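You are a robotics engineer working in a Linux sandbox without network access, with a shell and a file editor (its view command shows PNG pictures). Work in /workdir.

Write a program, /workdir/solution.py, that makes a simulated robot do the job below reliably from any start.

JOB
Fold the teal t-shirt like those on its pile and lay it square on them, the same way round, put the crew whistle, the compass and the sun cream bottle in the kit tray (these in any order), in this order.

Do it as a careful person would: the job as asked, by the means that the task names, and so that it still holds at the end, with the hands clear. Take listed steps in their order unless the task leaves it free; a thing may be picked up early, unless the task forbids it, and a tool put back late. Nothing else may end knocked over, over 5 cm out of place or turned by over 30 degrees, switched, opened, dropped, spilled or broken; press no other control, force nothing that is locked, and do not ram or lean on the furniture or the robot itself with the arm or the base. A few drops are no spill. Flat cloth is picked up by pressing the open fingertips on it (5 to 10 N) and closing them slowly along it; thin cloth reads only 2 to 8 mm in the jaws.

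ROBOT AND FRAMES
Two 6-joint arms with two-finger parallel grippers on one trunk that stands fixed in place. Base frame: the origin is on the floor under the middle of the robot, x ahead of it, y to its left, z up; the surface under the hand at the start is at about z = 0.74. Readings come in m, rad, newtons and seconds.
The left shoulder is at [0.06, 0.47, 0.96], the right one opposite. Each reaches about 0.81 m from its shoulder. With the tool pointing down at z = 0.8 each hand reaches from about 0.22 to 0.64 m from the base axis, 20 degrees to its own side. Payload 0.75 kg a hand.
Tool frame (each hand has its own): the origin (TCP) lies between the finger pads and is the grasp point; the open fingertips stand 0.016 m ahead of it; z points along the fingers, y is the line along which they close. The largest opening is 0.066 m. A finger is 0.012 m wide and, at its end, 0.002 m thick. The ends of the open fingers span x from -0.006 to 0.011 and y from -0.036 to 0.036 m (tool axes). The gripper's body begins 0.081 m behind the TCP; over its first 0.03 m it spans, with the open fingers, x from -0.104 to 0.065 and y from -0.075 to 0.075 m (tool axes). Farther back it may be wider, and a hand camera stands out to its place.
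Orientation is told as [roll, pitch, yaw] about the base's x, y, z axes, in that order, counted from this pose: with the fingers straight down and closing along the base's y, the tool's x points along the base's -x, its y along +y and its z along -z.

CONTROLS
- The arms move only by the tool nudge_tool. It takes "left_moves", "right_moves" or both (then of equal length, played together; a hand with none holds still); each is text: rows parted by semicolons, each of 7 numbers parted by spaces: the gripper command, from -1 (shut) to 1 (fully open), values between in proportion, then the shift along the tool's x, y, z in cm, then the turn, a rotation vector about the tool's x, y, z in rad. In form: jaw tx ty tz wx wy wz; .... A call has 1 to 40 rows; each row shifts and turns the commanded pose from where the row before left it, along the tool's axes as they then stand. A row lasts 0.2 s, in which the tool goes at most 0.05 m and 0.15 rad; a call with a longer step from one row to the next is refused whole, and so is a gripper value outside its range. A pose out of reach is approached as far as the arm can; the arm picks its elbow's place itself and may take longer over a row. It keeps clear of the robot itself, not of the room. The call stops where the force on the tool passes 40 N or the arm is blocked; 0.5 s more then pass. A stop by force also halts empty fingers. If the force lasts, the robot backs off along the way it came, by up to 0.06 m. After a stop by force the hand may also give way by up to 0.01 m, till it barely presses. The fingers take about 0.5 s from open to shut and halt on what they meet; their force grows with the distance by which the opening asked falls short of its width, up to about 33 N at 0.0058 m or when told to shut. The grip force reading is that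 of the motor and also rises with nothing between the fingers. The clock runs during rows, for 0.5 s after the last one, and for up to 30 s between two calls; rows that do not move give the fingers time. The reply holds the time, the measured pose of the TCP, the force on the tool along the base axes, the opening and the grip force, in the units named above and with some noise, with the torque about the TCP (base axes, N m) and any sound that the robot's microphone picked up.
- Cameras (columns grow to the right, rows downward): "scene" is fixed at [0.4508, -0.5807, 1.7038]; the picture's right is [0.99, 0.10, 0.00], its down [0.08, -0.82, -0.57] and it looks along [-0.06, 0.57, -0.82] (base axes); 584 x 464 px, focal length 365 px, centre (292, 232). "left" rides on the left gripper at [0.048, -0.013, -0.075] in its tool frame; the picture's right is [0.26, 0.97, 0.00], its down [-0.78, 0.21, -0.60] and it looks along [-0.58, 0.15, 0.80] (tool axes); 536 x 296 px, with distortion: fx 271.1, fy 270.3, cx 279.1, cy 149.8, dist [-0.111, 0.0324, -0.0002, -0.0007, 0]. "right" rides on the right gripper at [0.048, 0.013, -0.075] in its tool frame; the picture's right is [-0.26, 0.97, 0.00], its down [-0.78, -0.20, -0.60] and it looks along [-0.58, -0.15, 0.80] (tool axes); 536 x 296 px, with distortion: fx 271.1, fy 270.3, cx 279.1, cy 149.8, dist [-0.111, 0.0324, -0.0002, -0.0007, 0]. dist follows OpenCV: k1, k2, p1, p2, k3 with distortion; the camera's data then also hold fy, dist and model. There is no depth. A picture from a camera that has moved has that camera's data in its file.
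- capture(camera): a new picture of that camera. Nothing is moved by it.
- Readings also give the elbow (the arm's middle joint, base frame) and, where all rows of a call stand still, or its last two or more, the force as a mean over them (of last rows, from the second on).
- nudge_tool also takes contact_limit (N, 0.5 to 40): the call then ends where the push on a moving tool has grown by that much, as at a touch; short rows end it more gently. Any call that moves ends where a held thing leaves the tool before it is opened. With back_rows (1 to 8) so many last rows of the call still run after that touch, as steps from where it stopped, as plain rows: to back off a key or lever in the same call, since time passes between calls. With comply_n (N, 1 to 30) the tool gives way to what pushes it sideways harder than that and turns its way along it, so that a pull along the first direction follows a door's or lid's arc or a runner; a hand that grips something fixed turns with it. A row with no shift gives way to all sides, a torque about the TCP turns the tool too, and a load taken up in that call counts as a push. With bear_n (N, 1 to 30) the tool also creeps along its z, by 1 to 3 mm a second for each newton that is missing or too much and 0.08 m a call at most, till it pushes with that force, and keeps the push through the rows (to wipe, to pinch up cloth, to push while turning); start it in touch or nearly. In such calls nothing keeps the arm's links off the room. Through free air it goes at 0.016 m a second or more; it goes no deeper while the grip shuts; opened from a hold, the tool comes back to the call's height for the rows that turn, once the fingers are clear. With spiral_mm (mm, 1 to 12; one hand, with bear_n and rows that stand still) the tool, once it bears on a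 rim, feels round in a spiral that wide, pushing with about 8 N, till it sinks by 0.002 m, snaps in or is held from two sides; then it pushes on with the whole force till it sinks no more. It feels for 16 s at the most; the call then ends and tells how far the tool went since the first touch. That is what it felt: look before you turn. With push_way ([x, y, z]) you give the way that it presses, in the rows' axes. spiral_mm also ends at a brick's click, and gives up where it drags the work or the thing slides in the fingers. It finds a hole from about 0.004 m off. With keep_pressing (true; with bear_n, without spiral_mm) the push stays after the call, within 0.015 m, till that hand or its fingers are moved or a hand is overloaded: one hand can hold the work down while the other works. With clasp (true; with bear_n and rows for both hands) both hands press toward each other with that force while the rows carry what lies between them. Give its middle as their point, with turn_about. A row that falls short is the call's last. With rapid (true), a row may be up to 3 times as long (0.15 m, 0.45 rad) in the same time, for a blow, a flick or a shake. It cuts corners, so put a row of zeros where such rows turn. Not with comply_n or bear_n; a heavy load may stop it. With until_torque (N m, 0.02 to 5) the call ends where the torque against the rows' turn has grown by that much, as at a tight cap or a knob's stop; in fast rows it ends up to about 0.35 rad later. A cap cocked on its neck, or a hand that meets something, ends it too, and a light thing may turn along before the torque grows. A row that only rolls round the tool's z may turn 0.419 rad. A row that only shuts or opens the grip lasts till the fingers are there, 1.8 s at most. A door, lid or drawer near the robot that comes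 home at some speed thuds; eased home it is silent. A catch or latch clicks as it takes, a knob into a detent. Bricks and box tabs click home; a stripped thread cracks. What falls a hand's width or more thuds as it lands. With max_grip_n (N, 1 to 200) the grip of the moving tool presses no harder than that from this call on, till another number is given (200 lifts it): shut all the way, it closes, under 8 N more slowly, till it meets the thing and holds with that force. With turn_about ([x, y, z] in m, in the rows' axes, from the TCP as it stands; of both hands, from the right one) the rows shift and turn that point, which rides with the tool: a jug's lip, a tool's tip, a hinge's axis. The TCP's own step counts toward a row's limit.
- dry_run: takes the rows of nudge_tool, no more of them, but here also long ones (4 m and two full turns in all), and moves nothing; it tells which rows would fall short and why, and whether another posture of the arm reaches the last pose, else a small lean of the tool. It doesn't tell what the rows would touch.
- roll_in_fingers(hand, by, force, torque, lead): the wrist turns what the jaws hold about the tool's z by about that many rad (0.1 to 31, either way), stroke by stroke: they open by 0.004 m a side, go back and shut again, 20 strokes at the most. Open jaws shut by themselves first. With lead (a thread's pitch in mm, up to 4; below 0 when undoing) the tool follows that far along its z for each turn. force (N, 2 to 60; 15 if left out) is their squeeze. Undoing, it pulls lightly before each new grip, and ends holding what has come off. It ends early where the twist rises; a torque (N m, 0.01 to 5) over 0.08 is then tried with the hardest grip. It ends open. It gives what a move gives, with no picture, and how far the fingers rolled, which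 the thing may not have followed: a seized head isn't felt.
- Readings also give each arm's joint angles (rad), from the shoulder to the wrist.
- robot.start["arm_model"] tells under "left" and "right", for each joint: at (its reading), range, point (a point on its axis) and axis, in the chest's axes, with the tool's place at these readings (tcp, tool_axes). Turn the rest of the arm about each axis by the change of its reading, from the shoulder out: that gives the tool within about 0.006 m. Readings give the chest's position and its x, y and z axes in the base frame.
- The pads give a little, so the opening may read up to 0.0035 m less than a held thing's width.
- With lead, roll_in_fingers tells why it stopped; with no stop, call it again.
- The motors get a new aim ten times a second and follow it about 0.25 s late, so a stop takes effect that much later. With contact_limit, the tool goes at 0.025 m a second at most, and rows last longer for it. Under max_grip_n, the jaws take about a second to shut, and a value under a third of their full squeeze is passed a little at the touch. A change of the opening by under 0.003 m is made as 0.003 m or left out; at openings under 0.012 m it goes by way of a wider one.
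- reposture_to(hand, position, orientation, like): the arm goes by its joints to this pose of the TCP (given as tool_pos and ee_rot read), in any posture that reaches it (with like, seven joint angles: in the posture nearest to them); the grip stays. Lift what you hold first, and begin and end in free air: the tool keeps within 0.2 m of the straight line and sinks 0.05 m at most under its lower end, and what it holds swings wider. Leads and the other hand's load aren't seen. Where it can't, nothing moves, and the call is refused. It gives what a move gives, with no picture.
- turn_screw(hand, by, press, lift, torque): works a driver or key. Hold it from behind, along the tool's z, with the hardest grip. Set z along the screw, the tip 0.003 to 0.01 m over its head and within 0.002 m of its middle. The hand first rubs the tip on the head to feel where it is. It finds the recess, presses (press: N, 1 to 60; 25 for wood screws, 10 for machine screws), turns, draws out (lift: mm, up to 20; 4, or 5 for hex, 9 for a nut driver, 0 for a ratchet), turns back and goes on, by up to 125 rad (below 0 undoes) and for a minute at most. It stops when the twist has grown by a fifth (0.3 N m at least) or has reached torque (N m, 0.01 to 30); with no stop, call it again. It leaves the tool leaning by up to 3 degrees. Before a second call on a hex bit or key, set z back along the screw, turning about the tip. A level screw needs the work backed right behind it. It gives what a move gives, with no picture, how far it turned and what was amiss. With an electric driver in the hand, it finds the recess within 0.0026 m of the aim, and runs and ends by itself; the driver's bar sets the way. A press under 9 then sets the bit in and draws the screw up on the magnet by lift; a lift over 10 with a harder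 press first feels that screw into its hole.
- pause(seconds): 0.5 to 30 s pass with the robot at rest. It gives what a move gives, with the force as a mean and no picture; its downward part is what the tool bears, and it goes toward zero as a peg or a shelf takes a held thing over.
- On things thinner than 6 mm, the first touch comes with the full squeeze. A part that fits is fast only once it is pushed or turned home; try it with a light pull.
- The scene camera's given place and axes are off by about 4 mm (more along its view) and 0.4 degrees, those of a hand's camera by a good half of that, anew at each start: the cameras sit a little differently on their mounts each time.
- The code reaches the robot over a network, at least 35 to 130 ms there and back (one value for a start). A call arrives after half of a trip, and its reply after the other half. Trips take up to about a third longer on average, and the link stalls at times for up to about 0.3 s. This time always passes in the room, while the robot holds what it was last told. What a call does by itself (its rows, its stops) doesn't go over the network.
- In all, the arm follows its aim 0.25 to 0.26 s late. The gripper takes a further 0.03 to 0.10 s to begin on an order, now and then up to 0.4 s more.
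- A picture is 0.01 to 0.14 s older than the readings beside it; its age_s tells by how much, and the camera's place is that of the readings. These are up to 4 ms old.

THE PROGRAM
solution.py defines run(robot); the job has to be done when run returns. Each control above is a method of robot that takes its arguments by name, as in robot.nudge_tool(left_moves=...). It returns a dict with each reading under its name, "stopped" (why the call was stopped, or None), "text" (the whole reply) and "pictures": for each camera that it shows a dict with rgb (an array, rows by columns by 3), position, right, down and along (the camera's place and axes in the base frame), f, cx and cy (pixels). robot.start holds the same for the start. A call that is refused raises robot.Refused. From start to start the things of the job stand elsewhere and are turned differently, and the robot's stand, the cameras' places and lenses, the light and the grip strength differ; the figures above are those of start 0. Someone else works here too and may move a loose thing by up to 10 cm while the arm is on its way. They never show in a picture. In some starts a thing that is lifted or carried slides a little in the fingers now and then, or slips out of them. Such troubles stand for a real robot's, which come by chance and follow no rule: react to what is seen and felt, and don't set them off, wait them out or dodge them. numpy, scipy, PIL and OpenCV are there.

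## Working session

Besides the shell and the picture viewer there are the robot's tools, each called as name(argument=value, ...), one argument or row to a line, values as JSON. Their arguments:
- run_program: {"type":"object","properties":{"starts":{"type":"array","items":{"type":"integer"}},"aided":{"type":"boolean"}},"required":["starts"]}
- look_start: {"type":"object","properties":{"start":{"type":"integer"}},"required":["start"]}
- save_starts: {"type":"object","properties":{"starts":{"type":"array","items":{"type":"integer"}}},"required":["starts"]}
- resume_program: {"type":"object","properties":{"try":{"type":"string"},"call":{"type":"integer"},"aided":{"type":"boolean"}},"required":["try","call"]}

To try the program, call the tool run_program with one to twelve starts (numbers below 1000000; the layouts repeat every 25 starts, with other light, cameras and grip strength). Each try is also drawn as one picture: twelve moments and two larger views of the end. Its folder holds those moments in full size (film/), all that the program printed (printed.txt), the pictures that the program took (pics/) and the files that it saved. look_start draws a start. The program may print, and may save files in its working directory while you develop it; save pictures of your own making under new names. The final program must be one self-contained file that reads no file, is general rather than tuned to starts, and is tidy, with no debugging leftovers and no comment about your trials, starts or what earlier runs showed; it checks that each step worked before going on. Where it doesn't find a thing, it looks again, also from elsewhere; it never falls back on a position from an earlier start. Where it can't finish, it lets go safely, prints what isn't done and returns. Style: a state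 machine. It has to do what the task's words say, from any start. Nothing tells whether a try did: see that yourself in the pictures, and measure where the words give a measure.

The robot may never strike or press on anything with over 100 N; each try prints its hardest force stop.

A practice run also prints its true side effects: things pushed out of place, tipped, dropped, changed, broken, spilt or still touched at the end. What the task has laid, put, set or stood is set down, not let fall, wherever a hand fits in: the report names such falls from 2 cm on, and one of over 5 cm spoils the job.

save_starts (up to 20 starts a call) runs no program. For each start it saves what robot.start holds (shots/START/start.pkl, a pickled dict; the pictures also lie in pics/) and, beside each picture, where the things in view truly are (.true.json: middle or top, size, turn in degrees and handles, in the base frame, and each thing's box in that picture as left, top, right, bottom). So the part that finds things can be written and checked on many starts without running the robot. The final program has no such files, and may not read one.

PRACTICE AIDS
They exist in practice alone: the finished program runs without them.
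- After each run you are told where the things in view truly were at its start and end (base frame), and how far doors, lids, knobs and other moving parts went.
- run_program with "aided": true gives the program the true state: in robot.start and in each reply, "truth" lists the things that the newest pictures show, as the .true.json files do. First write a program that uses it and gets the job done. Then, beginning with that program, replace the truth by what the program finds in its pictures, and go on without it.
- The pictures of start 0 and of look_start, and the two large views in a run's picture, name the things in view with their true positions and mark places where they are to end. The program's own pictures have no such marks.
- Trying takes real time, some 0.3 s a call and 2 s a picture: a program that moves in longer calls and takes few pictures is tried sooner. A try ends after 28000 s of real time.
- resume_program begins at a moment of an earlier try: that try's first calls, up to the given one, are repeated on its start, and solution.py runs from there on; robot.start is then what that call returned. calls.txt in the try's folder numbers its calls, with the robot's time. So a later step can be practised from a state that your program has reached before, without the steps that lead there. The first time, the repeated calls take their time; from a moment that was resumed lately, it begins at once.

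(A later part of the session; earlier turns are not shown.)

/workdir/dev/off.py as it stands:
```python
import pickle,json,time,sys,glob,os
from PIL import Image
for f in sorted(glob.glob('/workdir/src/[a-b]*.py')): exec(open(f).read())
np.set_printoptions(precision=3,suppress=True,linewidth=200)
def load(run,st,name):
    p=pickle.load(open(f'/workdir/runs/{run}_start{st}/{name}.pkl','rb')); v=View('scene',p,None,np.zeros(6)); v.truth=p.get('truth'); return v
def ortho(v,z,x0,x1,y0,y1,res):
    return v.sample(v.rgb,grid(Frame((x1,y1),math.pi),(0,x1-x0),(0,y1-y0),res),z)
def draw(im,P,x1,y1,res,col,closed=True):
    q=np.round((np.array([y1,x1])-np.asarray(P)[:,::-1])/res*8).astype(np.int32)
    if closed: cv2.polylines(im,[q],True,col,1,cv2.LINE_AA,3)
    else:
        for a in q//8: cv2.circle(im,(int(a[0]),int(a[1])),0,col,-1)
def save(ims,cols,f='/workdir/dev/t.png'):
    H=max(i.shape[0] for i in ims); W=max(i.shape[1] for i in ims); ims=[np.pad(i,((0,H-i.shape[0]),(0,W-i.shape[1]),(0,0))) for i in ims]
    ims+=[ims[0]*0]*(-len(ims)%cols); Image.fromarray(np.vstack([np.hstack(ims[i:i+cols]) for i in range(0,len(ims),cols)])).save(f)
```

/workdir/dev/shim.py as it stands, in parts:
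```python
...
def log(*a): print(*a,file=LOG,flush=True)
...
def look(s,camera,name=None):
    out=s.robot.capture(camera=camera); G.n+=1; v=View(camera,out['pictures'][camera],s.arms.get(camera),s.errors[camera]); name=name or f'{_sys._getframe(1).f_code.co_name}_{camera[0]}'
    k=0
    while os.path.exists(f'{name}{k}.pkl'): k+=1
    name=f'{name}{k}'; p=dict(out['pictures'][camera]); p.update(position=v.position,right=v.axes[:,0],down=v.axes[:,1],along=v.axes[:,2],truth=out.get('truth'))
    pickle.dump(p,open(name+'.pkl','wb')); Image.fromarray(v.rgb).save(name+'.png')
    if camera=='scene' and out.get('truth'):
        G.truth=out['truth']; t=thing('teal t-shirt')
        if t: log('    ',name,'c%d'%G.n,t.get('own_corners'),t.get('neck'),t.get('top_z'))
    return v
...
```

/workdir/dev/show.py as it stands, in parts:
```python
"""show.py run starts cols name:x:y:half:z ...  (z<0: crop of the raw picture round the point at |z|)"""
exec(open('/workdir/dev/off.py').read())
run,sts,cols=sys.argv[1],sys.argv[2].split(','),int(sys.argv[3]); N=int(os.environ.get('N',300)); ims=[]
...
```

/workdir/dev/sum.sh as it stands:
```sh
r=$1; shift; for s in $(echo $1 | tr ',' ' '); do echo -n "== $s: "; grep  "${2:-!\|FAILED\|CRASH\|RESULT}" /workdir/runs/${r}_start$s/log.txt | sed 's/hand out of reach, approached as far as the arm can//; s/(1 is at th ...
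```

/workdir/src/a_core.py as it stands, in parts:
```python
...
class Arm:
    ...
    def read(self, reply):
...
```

run_program(
  starts=[1,5,9,19,18,20,12,7,10,2],
  aided=true,
)

```text
start 1: the program ran to its end; ended at 196 s after 91 calls; force stops 1, the hardest at 60 N; side effects: none; picture: runs/020_start1/film.png
truly, at the start (base frame, m): teal t-shirt middle [0.461, 0.05, 0.742], its own corners (two of the hem, then the upper outer ends) [[0.23, -0.117, 0.742], [0.23, 0.216, 0.742], [0.576, 0.302, 0.743], [0.576, -0.202, 0.743]], the middle of its top edge [0.664, 0.05, 0.742], 100% lying open; crew whistle middle [0.236, 0.548, 0.75], turned -21.0 degrees; kit tray top [0.318, 0.34, 0.744], turned -88.0 degrees; compass middle [0.388, 0.487, 0.749], turned 152.0 degrees; sun cream bottle middle [0.611, -0.25, 0.783], turned -87.0 degrees; kit tray middle [0.318, 0.34, 0.757], turned -88.0 degrees; folded teal t-shirt middle [0.338, -0.302, 0.771], turned -91.0 degrees; folded teal t-shirt middle [0.336, -0.3, 0.75], turned -94.0 degrees
truly, at the end (base frame, m): teal t-shirt middle [0.382, 0.06, 0.753], its own corners (two of the hem, then the upper outer ends) [[0.296, 0.04, 0.749], [0.301, 0.11, 0.752], [0.348, 0.12, 0.751], [0.354, -0.064, 0.743]], the middle of its top edge [0.274, 0.09, 0.742], 30% lying open; crew whistle middle [0.236, 0.548, 0.75], turned -21.0 degrees; kit tray top [0.318, 0.34, 0.744], turned -88.0 degrees; compass middle [0.388, 0.487, 0.749], turned 152.0 degrees; sun cream bottle middle [0.611, -0.25, 0.783], turned -87.0 degrees; kit tray middle [0.318, 0.34, 0.757], turned -88.0 degrees; folded teal t-shirt middle [0.338, -0.302, 0.771], turned -91.0 degrees; folded teal t-shirt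 middle [0.336, -0.3, 0.75], turned -94.0 degrees

start 5: the program ran to its end; ended at 154 s after 87 calls; force stops 0; side effects: none; picture: runs/020_start5/film.png
truly, at the start (base frame, m): teal t-shirt middle [0.461, 0.05, 0.742], its own corners (two of the hem, then the upper outer ends) [[0.229, -0.117, 0.742], [0.23, 0.216, 0.742], [0.576, 0.302, 0.743], [0.576, -0.203, 0.743]], the middle of its top edge [0.664, 0.05, 0.742], 100% lying open; crew whistle middle [0.578, 0.361, 0.75], turned -48.0 degrees; kit tray top [0.316, 0.346, 0.744], turned -89.0 degrees; compass middle [0.392, 0.502, 0.749], turned 116.0 degrees; sun cream bottle middle [0.645, -0.343, 0.783], turned -10.0 degrees; kit tray middle [0.316, 0.346, 0.757], turned -89.0 degrees; folded teal t-shirt middle [0.357, -0.295, 0.771], turned -99.0 degrees; folded teal t-shirt middle [0.355, -0.297, 0.75], turned -101.0 degrees
truly, at the end (base frame, m): teal t-shirt middle [0.349, -0.298, 0.793], its own corners (two of the hem, then the upper outer ends) [[0.428, -0.283, 0.792], [0.406, -0.363, 0.791], [0.397, -0.349, 0.789], [0.381, -0.259, 0.791]], the middle of its top edge [0.469, -0.304, 0.783], 32% lying open; crew whistle middle [0.578, 0.361, 0.75], turned -48.0 degrees; kit tray top [0.316, 0.346, 0.744], turned -89.0 degrees; compass middle [0.392, 0.502, 0.749], turned 116.0 degrees; sun cream bottle middle [0.645, -0.343, 0.783], turned -10.0 degrees; kit tray middle [0.316, 0.346, 0.757], turned -89.0 degrees; folded teal t-shirt middle [0.356, -0.295, 0.771], turned -97.0 degrees; folded teal t-shirt middle [0.355, -0.297, 0.75], turned -101.0 degrees

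start 9: the program ran to its end; ended at 155 s after 88 calls; force stops 0; side effects: none; picture: runs/020_start9/film.png
truly, at the start (base frame, m): teal t-shirt middle [0.461, 0.05, 0.742], its own corners (two of the hem, then the upper outer ends) [[0.229, -0.117, 0.742], [0.23, 0.216, 0.742], [0.576, 0.302, 0.743], [0.576, -0.203, 0.743]], the middle of its top edge [0.664, 0.05, 0.742], 100% lying open; crew whistle middle [0.267, 0.516, 0.75], turned -11.0 degrees; kit tray top [0.363, 0.368, 0.744], turned -123.0 degrees; compass middle [0.333, 0.638, 0.749], turned 39.0 degrees; sun cream bottle middle [0.577, -0.355, 0.783], turned 83.0 degrees; kit tray middle [0.363, 0.368, 0.757], turned -123.0 degrees; folded teal t-shirt middle [0.352, -0.295, 0.771], turned -100.0 degrees; folded teal t-shirt middle [0.35, -0.296, 0.75], turned -103.0 degrees
truly, at the end (base frame, m): teal t-shirt middle [0.35, -0.294, 0.792], its own corners (two of the hem, then the upper outer ends) [[0.435, -0.283, 0.791], [0.42, -0.361, 0.79], [0.345, -0.403, 0.781], [0.405, -0.193, 0.774]], the middle of its top edge [0.46, -0.323, 0.783], 33% lying open; crew whistle middle [0.267, 0.516, 0.75], turned -11.0 degrees; kit tray top [0.363, 0.368, 0.744], turned -123.0 degrees; compass middle [0.333, 0.638, 0.749], turned 39.0 degrees; sun cream bottle middle [0.577, -0.355, 0.783], turned 83.0 degrees; kit tray middle [0.363, 0.368, 0.757], turned -123.0 degrees; folded teal t-shirt middle [0.351, -0.304, 0.771], turned -101.0 degrees; folded teal t-shirt middle [0.35, -0.298, 0.75], turned -103.0 degrees

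start 19: the program ran to its end; ended at 153 s after 89 calls; force stops 0; side effects: none; picture: runs/020_start19/film.png
truly, at the start (base frame, m): teal t-shirt middle [0.461, 0.05, 0.742], its own corners (two of the hem, then the upper outer ends) [[0.229, -0.117, 0.742], [0.23, 0.216, 0.742], [0.576, 0.302, 0.743], [0.576, -0.203, 0.743]], the middle of its top edge [0.664, 0.05, 0.742], 100% lying open; crew whistle middle [0.378, 0.521, 0.75], turned -171.0 degrees; kit tray top [0.339, 0.381, 0.744], turned -110.0 degrees; compass middle [0.302, 0.588, 0.749], turned -1.0 degrees; sun cream bottle middle [0.699, -0.309, 0.783], turned -34.0 degrees; kit tray middle [0.339, 0.381, 0.757], turned -110.0 degrees; folded teal t-shirt middle [0.402, -0.342, 0.771], turned -106.0 degrees; folded teal t-shirt middle [0.401, -0.339, 0.75], turned -109.0 degrees
truly, at the end (base frame, m): teal t-shirt middle [0.385, -0.344, 0.795], its own corners (two of the hem, then the upper outer ends) [[0.443, -0.327, 0.791], [0.417, -0.397, 0.792], [0.451, -0.378, 0.785], [0.418, -0.402, 0.807]], the middle of its top edge [0.5, -0.378, 0.793], 29% lying open; crew whistle middle [0.378, 0.521, 0.75], turned -171.0 degrees; kit tray top [0.339, 0.381, 0.744], turned -110.0 degrees; compass middle [0.302, 0.588, 0.749], turned -1.0 degrees; sun cream bottle middle [0.699, -0.309, 0.783], turned -34.0 degrees; kit tray middle [0.339, 0.381, 0.757], turned -110.0 degrees; folded teal t-shirt middle [0.402, -0.342, 0.771], turned -106.0 degrees; folded teal t-shirt middle [0.401, -0.339, 0.75], turned -109.0 degrees

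start 18: the program ran to its end; ended at 150 s after 87 calls; force stops 0; side effects: none; picture: runs/020_start18/film.png
truly, at the start (base frame, m): teal t-shirt middle [0.411, 0.0, 0.742], its own corners (two of the hem, then the upper outer ends) [[0.179, -0.167, 0.742], [0.18, 0.166, 0.742], [0.526, 0.252, 0.743], [0.526, -0.253, 0.743]], the middle of its top edge [0.614, 0.0, 0.742], 100% lying open; crew whistle middle [0.587, 0.302, 0.75], turned 105.0 degrees; compass middle [0.325, 0.589, 0.749], turned 21.0 degrees; sun cream bottle middle [0.534, -0.298, 0.783], turned -43.0 degrees; kit tray middle [0.313, 0.385, 0.757], turned -81.0 degrees
truly, at the end (base frame, m): teal t-shirt middle [0.32, -0.379, 0.794], its own corners (two of the hem, then the upper outer ends) [[0.373, -0.337, 0.793], [0.366, -0.405, 0.789], [0.368, -0.429, 0.794], [0.343, -0.384, 0.792]], the middle of its top edge [0.426, -0.397, 0.756], 30% lying open; crew whistle middle [0.587, 0.302, 0.75], turned 105.0 degrees; kit tray top [0.313, 0.385, 0.744], turned -81.0 degrees; compass middle [0.325, 0.589, 0.749], turned 21.0 degrees; sun cream bottle middle [0.534, -0.298, 0.783], turned -43.0 degrees; folded teal t-shirt middle [0.305, -0.386, 0.771], turned -90.0 degrees; folded teal t-shirt middle [0.303, -0.38, 0.75], turned -92.0 degrees; kit tray middle [0.313, 0.385, 0.757], turned -81.0 degrees

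start 20: the program ran to its end; ended at 159 s after 90 calls; force stops 0; side effects: none; picture: runs/020_start20/film.png
truly, at the start (base frame, m): teal t-shirt middle [0.461, -0.05, 0.742], its own corners (two of the hem, then the upper outer ends) [[0.229, -0.217, 0.742], [0.23, 0.116, 0.742], [0.576, 0.202, 0.743], [0.576, -0.303, 0.743]], the middle of its top edge [0.664, -0.05, 0.742], 100% lying open; crew whistle middle [0.281, 0.403, 0.75], turned 14.0 degrees; kit tray top [0.525, 0.41, 0.744], turned 168.0 degrees; compass middle [0.383, 0.48, 0.749], turned 83.0 degrees; sun cream bottle middle [0.638, -0.316, 0.783], turned 172.0 degrees; kit tray middle [0.525, 0.41, 0.757], turned 168.0 degrees
truly, at the end (base frame, m): teal t-shirt middle [0.42, -0.386, 0.779], its own corners (two of the hem, then the upper outer ends) [[0.445, -0.248, 0.751], [0.491, -0.315, 0.756], [0.436, -0.497, 0.784], [0.402, -0.242, 0.754]], the middle of its top edge [0.534, -0.416, 0.781], 37% lying open; kit tray top [0.525, 0.41, 0.744], turned 168.0 degrees; compass middle [0.383, 0.48, 0.749], turned 83.0 degrees; sun cream bottle middle [0.638, -0.316, 0.783], turned 172.0 degrees; folded teal t-shirt middle [0.416, -0.439, 0.771], turned -93.0 degrees; folded teal t-shirt middle [0.414, -0.439, 0.75], turned -96.0 degrees; kit tray middle [0.525, 0.41, 0.757], turned 168.0 degrees

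start 12: the program ran to its end; ended at 147 s after 89 calls; force stops 0; side effects: none; picture: runs/020_start12/film.png
truly, at the start (base frame, m): teal t-shirt middle [0.461, 0.05, 0.742], its own corners (two of the hem, then the upper outer ends) [[0.229, -0.117, 0.742], [0.23, 0.216, 0.742], [0.576, 0.302, 0.743], [0.576, -0.203, 0.743]], the middle of its top edge [0.664, 0.05, 0.742], 100% lying open; crew whistle middle [0.47, 0.489, 0.75], turned 68.0 degrees; kit tray top [0.333, 0.372, 0.744], turned -15.0 degrees; compass middle [0.325, 0.584, 0.749], turned -53.0 degrees; sun cream bottle middle [0.564, -0.266, 0.783], turned -154.0 degrees; kit tray middle [0.333, 0.372, 0.757], turned -15.0 degrees; folded teal t-shirt middle [0.345, -0.293, 0.771], turned -90.0 degrees; folded teal t-shirt middle [0.344, -0.291, 0.75], turned -93.0 degrees
truly, at the end (base frame, m): teal t-shirt middle [0.343, -0.3, 0.794], its own corners (two of the hem, then the upper outer ends) [[0.42, -0.268, 0.791], [0.408, -0.335, 0.789], [0.366, -0.383, 0.793], [0.36, -0.29, 0.788]], the middle of its top edge [0.461, -0.314, 0.78], 29% lying open; crew whistle middle [0.47, 0.489, 0.75], turned 68.0 degrees; kit tray top [0.333, 0.372, 0.744], turned -15.0 degrees; compass middle [0.325, 0.584, 0.749], turned -53.0 degrees; sun cream bottle middle [0.564, -0.266, 0.783], turned -154.0 degrees; kit tray middle [0.333, 0.372, 0.757], turned -15.0 degrees; folded teal t-shirt middle [0.341, -0.291, 0.771], turned -85.0 degrees; folded teal t-shirt middle [0.342, -0.287, 0.75], turned -89.0 degrees

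start 7: the program ran to its end; ended at 154 s after 87 calls; force stops 0; side effects: none; picture: runs/020_start7/film.png
truly, at the start (base frame, m): teal t-shirt middle [0.461, 0.05, 0.742], its own corners (two of the hem, then the upper outer ends) [[0.229, -0.117, 0.742], [0.23, 0.216, 0.742], [0.576, 0.302, 0.743], [0.576, -0.203, 0.743]], the middle of its top edge [0.664, 0.05, 0.742], 100% lying open; crew whistle middle [0.577, 0.355, 0.75], turned -175.0 degrees; kit tray top [0.316, 0.36, 0.744], turned -91.0 degrees; compass middle [0.41, 0.532, 0.749], turned 24.0 degrees; sun cream bottle middle [0.609, -0.262, 0.783], turned -82.0 degrees; kit tray middle [0.316, 0.36, 0.757], turned -91.0 degrees; folded teal t-shirt middle [0.353, -0.32, 0.771], turned -83.0 degrees; folded teal t-shirt middle [0.353, -0.313, 0.75], turned -86.0 degrees
truly, at the end (base frame, m): teal t-shirt middle [0.358, -0.309, 0.794], its own corners (two of the hem, then the upper outer ends) [[0.452, -0.269, 0.791], [0.441, -0.354, 0.79], [0.358, -0.373, 0.794], [0.4, -0.24, 0.791]], the middle of its top edge [0.467, -0.329, 0.783], 29% lying open; crew whistle middle [0.577, 0.355, 0.75], turned -175.0 degrees; kit tray top [0.316, 0.36, 0.744], turned -91.0 degrees; compass middle [0.41, 0.532, 0.749], turned 24.0 degrees; sun cream bottle middle [0.609, -0.262, 0.783], turned -82.0 degrees; kit tray middle [0.316, 0.36, 0.757], turned -91.0 degrees; folded teal t-shirt middle [0.353, -0.322, 0.771], turned -84.0 degrees; folded teal t-shirt middle [0.353, -0.313, 0.75], turned -86.0 degrees

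start 10: the program ran to its end; ended at 145 s after 86 calls; force stops 0; side effects: none; picture: runs/020_start10/film.png
truly, at the start (base frame, m): teal t-shirt middle [0.411, 0.05, 0.742], its own corners (two of the hem, then the upper outer ends) [[0.18, -0.117, 0.742], [0.18, 0.216, 0.742], [0.526, 0.302, 0.743], [0.526, -0.202, 0.743]], the middle of its top edge [0.614, 0.05, 0.742], 100% lying open; crew whistle middle [0.306, 0.505, 0.75], turned -61.0 degrees; kit tray top [0.274, 0.337, 0.744], turned -87.0 degrees; compass middle [0.448, 0.362, 0.749], turned -50.0 degrees; sun cream bottle middle [0.591, -0.23, 0.783], turned 27.0 degrees; kit tray middle [0.274, 0.337, 0.757], turned -87.0 degrees; folded teal t-shirt middle [0.314, -0.321, 0.771], turned -74.0 degrees; folded teal t-shirt middle [0.312, -0.313, 0.75], turned -76.0 degrees
truly, at the end (base frame, m): teal t-shirt middle [0.312, -0.319, 0.793], its own corners (two of the hem, then the upper outer ends) [[0.359, -0.268, 0.792], [0.367, -0.346, 0.79], [0.368, -0.347, 0.792], [0.352, -0.298, 0.787]], the middle of its top edge [0.432, -0.293, 0.778], 34% lying open; crew whistle middle [0.306, 0.505, 0.75], turned -61.0 degrees; compass middle [0.448, 0.362, 0.749], turned -50.0 degrees; sun cream bottle middle [0.591, -0.23, 0.783], turned 27.0 degrees; folded teal t-shirt middle [0.314, -0.321, 0.771], turned -74.0 degrees; kit tray middle [0.274, 0.337, 0.757], turned -87.0 degrees; folded teal t-shirt middle [0.312, -0.313, 0.75], turned -76.0 degrees

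start 2: the program ran to its end; ended at 152 s after 87 calls; force stops 0; side effects: none; picture: runs/020_start2/film.png
truly, at the start (base frame, m): teal t-shirt middle [0.461, 0.05, 0.742], its own corners (two of the hem, then the upper outer ends) [[0.229, -0.117, 0.742], [0.23, 0.216, 0.742], [0.576, 0.302, 0.743], [0.576, -0.203, 0.743]], the middle of its top edge [0.664, 0.05, 0.742], 100% lying open; crew whistle middle [0.455, 0.477, 0.75], turned 179.0 degrees; kit tray top [0.309, 0.404, 0.744], turned -83.0 degrees; compass middle [0.462, 0.535, 0.749], turned -172.0 degrees; sun cream bottle middle [0.626, -0.336, 0.783], turned 150.0 degrees; kit tray middle [0.309, 0.404, 0.757], turned -83.0 degrees; folded teal t-shirt middle [0.367, -0.329, 0.771], turned -104.0 degrees; folded teal t-shirt middle [0.365, -0.327, 0.75], turned -107.0 degrees
truly, at the end (base frame, m): teal t-shirt middle [0.355, -0.329, 0.788], its own corners (two of the hem, then the upper outer ends) [[0.445, -0.29, 0.792], [0.417, -0.376, 0.791], [0.375, -0.408, 0.791], [0.392, -0.252, 0.777]], the middle of its top edge [0.464, -0.377, 0.783], 34% lying open; crew whistle middle [0.455, 0.477, 0.75], turned 179.0 degrees; kit tray top [0.309, 0.404, 0.744], turned -83.0 degrees; compass middle [0.462, 0.535, 0.749], turned -172.0 degrees; sun cream bottle middle [0.626, -0.336, 0.783], turned 150.0 degrees; kit tray middle [0.309, 0.404, 0.757], turned -83.0 degrees; folded teal t-shirt middle [0.363, -0.35, 0.771], turned -103.0 degrees; folded teal t-shirt middle [0.364, -0.332, 0.75], turned -106.0 degrees
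```

```bash
cd /workdir; bash dev/sum.sh 020 1,5,9,19,18,20,12,7,10,2 '!\|FAILED\|CRASH\|RESULT\|   hem \[' 75 5; N=200 python dev/show.py 020 1,5,9,19,18,20,12,7,10,2 6 look_down_r2:c:0.16:0.755 look_down_r3:c:0.16:0.755 look_down_r4:p:0.16:0.79
```

```text
== 1:  hem [0.3051 0.0688] [-0.2799 0.0098] 0.06 [0.06 0.176]| ! right : row 11 (row 11: joint 2 at its end ; short by 0.005 m and 0.052 | ! right : row 1 (row 1: joint 2, 6 at its end ; short by 0.037 m and 0.087| ! right : row 30 (row 30: joint 2 at its end ; short by 0.006 m and 0.07 r| ! right : row 15 (row 15: joint 5 at its end ; short by 0.032 m and 0.105 |
== 5:  hem [0.2952 0.0359] [-0.29 -0.0115] -0.0 [0.068 0. ]|RESULT [-0.007 -0.004] neck [0.112 0.009] [[0.104, -0.098], [0.099, 0.097],|
== 9:  hem [0.3061 0.054 ] [-0.279 0.0041] -0.01 [0.144 0.2 ]|RESULT [-0.002 0.001] neck [ 0.111 -0.009] [[0.09, -0.104], [0.104, 0.094],|
== 19:  hem [0.295 0.0489] [-0.29 0. ] 0.0 [0. 0.]|RESULT [-0.016 -0.007] neck [ 0.104 -0.008] [[0.088, -0.061], [0.103, 0.084|
== 18:  hem [ 0.295 -0.0023] [-0.29 -0.0037] -0.0 [0.072 0. ]|RESULT [0.015 0.003] neck [ 0.121 -0.017] [[0.127, -0.082], [0.13, 0.085], |
== 20:  hem [ 0.3158 -0.0554] [-0.2692 -0.0057] 0.08 [0.12 0.18]|RESULT [0.001 0.053] neck [0.117 0.029] [[0.011, -0.114], [0.135, -0.02], [|
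== 12:  hem [0.295 0.0441] [-0.2899 -0.0031] -0.01 [0.048 0. ]|RESULT [-0.002 -0.007] neck [ 0.116 -0.021] [[0.108, -0.104], [0.108, 0.079|
== 7:  hem [0.2979 0.056 ] [-0.2871 0.0026] -0.0 [0.16 0.14]|RESULT [0.006 0.01 ] neck [ 0.112 -0.023] [[0.088, -0.098], [0.116, 0.091],|
== 10:  hem [0.2954 0.0619] [-0.2899 0.0139] 0.01 [0.036 0. ]|RESULT [-0.001 0.002] neck [ 0.121 -0.006] [[-0.108, -0.084], [0.105, -0.11|
== 2:  hem [0.3017 0.045 ] [-0.2833 -0.001 ] -0.01 [0.12 0.184]|RESULT [-0.012 -0.003] neck [ 0.106 -0.023] [[0.091, -0.127], [0.068, 0.103|
```

View /workdir/dev/t.png

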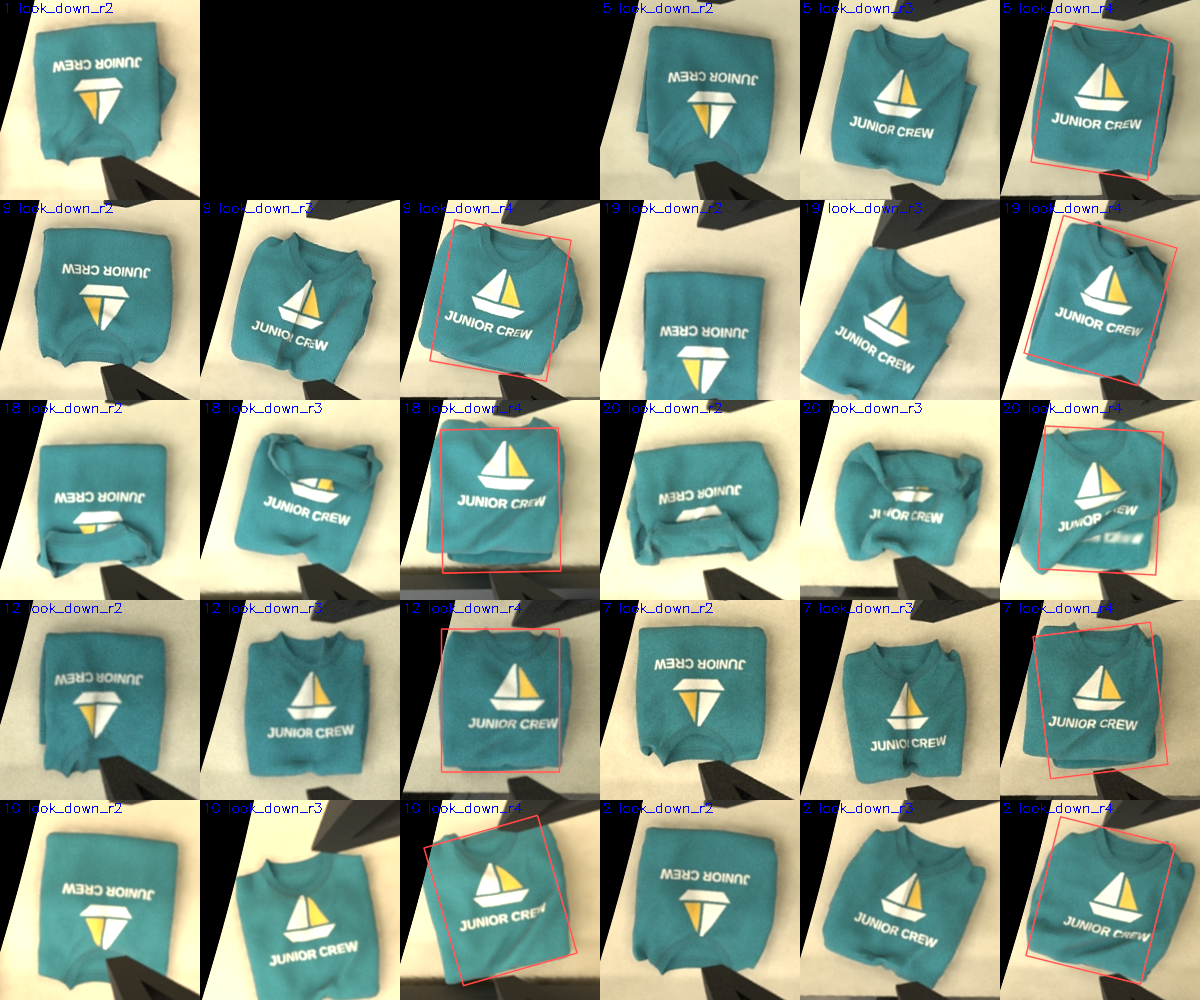

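```bash
cd /workdir && cat > dev/tr.py <<'E'
exec(open('/workdir/dev/off.py').read())
import re
run=sys.argv[1]
for st in sys.argv[2].split(','):
    try:
        txt=open(f'/workdir/runs/{run}_start{st}/log.txt').read()
        g=lambda n:[t for t in load(run,st,n).truth if t['name']=='teal t-shirt'][0]
        s2,f=g('s2_0'),g('f_0'); h=np.mean(f['own_corners'][:2],0); P=re.findall(r'packet \[.*\] (\S+) \[.*\] \[(.*)\]',txt)
        print(st,'hem0',np.mean(s2['own_corners'][:2],0)[:2],'hem',h[:2],'neck-hem',(np.array(f['neck'])-h)[:2],'slv v',np.round([c[1]-f['neck'][1] for c in f['own_corners'][2:]],3),'top',f['top_z'],'|',' / '.join('%s %s'%(a,' '.join(b.split()[1:])) for a,b in P))
    except Exception as e: print(st,repr(e))
E
python dev/tr.py 020 5,9,19,18,20,12,7,10,2,1; N=400 python dev/show.py 020 5,12,10 3 look_down_r4:p:0.14:0.79 s6_0:p:0.17:-0.79;  python - <<'E'
from PIL import Image
import numpy as np
im=np.array(Image.open('/workdir/dev/t.png')); t=[im[r*400:r*400+400,c*400:c*400+400] for r in range(2) for c in range(3)]
Image.fromarray(np.vstack([np.hstack(t[0::2]),np.hstack(t[1::2])])).save('/workdir/dev/t.png')
E
```

```text
5 hem0 [0.196 0.037] hem [0.305 0.042] neck-hem [-0.053 -0.014] slv v [ 0.043 -0.039] top 0.777 | -0.143 0.114 0.098 0.234 / 0.005 0.098 0.107 0.224 / 0.008 0.111 0.103 0.223
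9 hem0 [0.204 0.053] hem [0.319 0.061] neck-hem [-0.029 -0.004] slv v [ 0.075 -0.107] top 0.783 | -0.041 0.113 0.099 0.215 / -0.035 0.099 0.104 0.212 / -0.135 0.118 0.104 0.221
19 hem0 [0.193 0.05 ] hem [0.305 0.049] neck-hem [-0.088 -0.006] slv v [0.017 0.053] top 0.772 | -0.04 0.091 0.095 0.247 / -0.15 0.098 0.085 0.24 / -0.003 0.096 0.095 0.234
18 hem0 [ 0.194 -0.007] hem [ 0.308 -0.006] neck-hem [0.02 0.03] slv v [ 0.026 -0.017] top 0.792 | 0.03 0.1 0.105 0.191 / -0.196 0.099 0.1 0.188 / -0.142 0.11 0.099 0.222
20 hem0 [ 0.202 -0.059] hem [ 0.327 -0.063] neck-hem [0.044 0.03 ] slv v [ 0.063 -0.1  ] top 0.793 | 0.095 0.108 0.124 0.18 / -0.008 0.102 0.123 0.18 / -0.046 nan 0.104 0.227
12 hem0 [0.196 0.038] hem [0.286 0.04 ] neck-hem [-0.045  0.011] slv v [ 0.066 -0.014] top 0.775 | -0.033 0.1 0.099 0.224 / 0.023 0.099 0.098 0.221 / 0.025 0.1 0.108 0.223
7 hem0 [0.2   0.044] hem [0.308 0.049] neck-hem [-0.024  0.008] slv v [ 0.054 -0.069] top 0.784 | 0.013 0.106 0.102 0.217 / -0.022 0.096 0.095 0.216 / -0.193 0.112 0.098 0.213
10 hem0 [0.19 0.05] hem [0.307 0.059] neck-hem [-0.075  0.009] slv v [ 0.026 -0.014] top 0.771 | -0.062 0.116 0.098 0.24 / -0.024 0.099 0.113 0.237 / -0.033 0.099 0.122 0.227
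2 hem0 [0.193 0.039] hem [0.305 0.041] neck-hem [-0.043  0.019] slv v [ 0.054 -0.087] top 0.783 | -0.063 0.124 0.099 0.226 / -0.098 0.11 0.105 0.224 / 0.011 0.103 0.125 0.215
1 hem0 [0.205 0.056] hem [0.324 0.065] neck-hem [-0.027  0.008] slv v [ 0.046 -0.13 ] top 0.778 | 0.054 0.101 0.1 0.213
```

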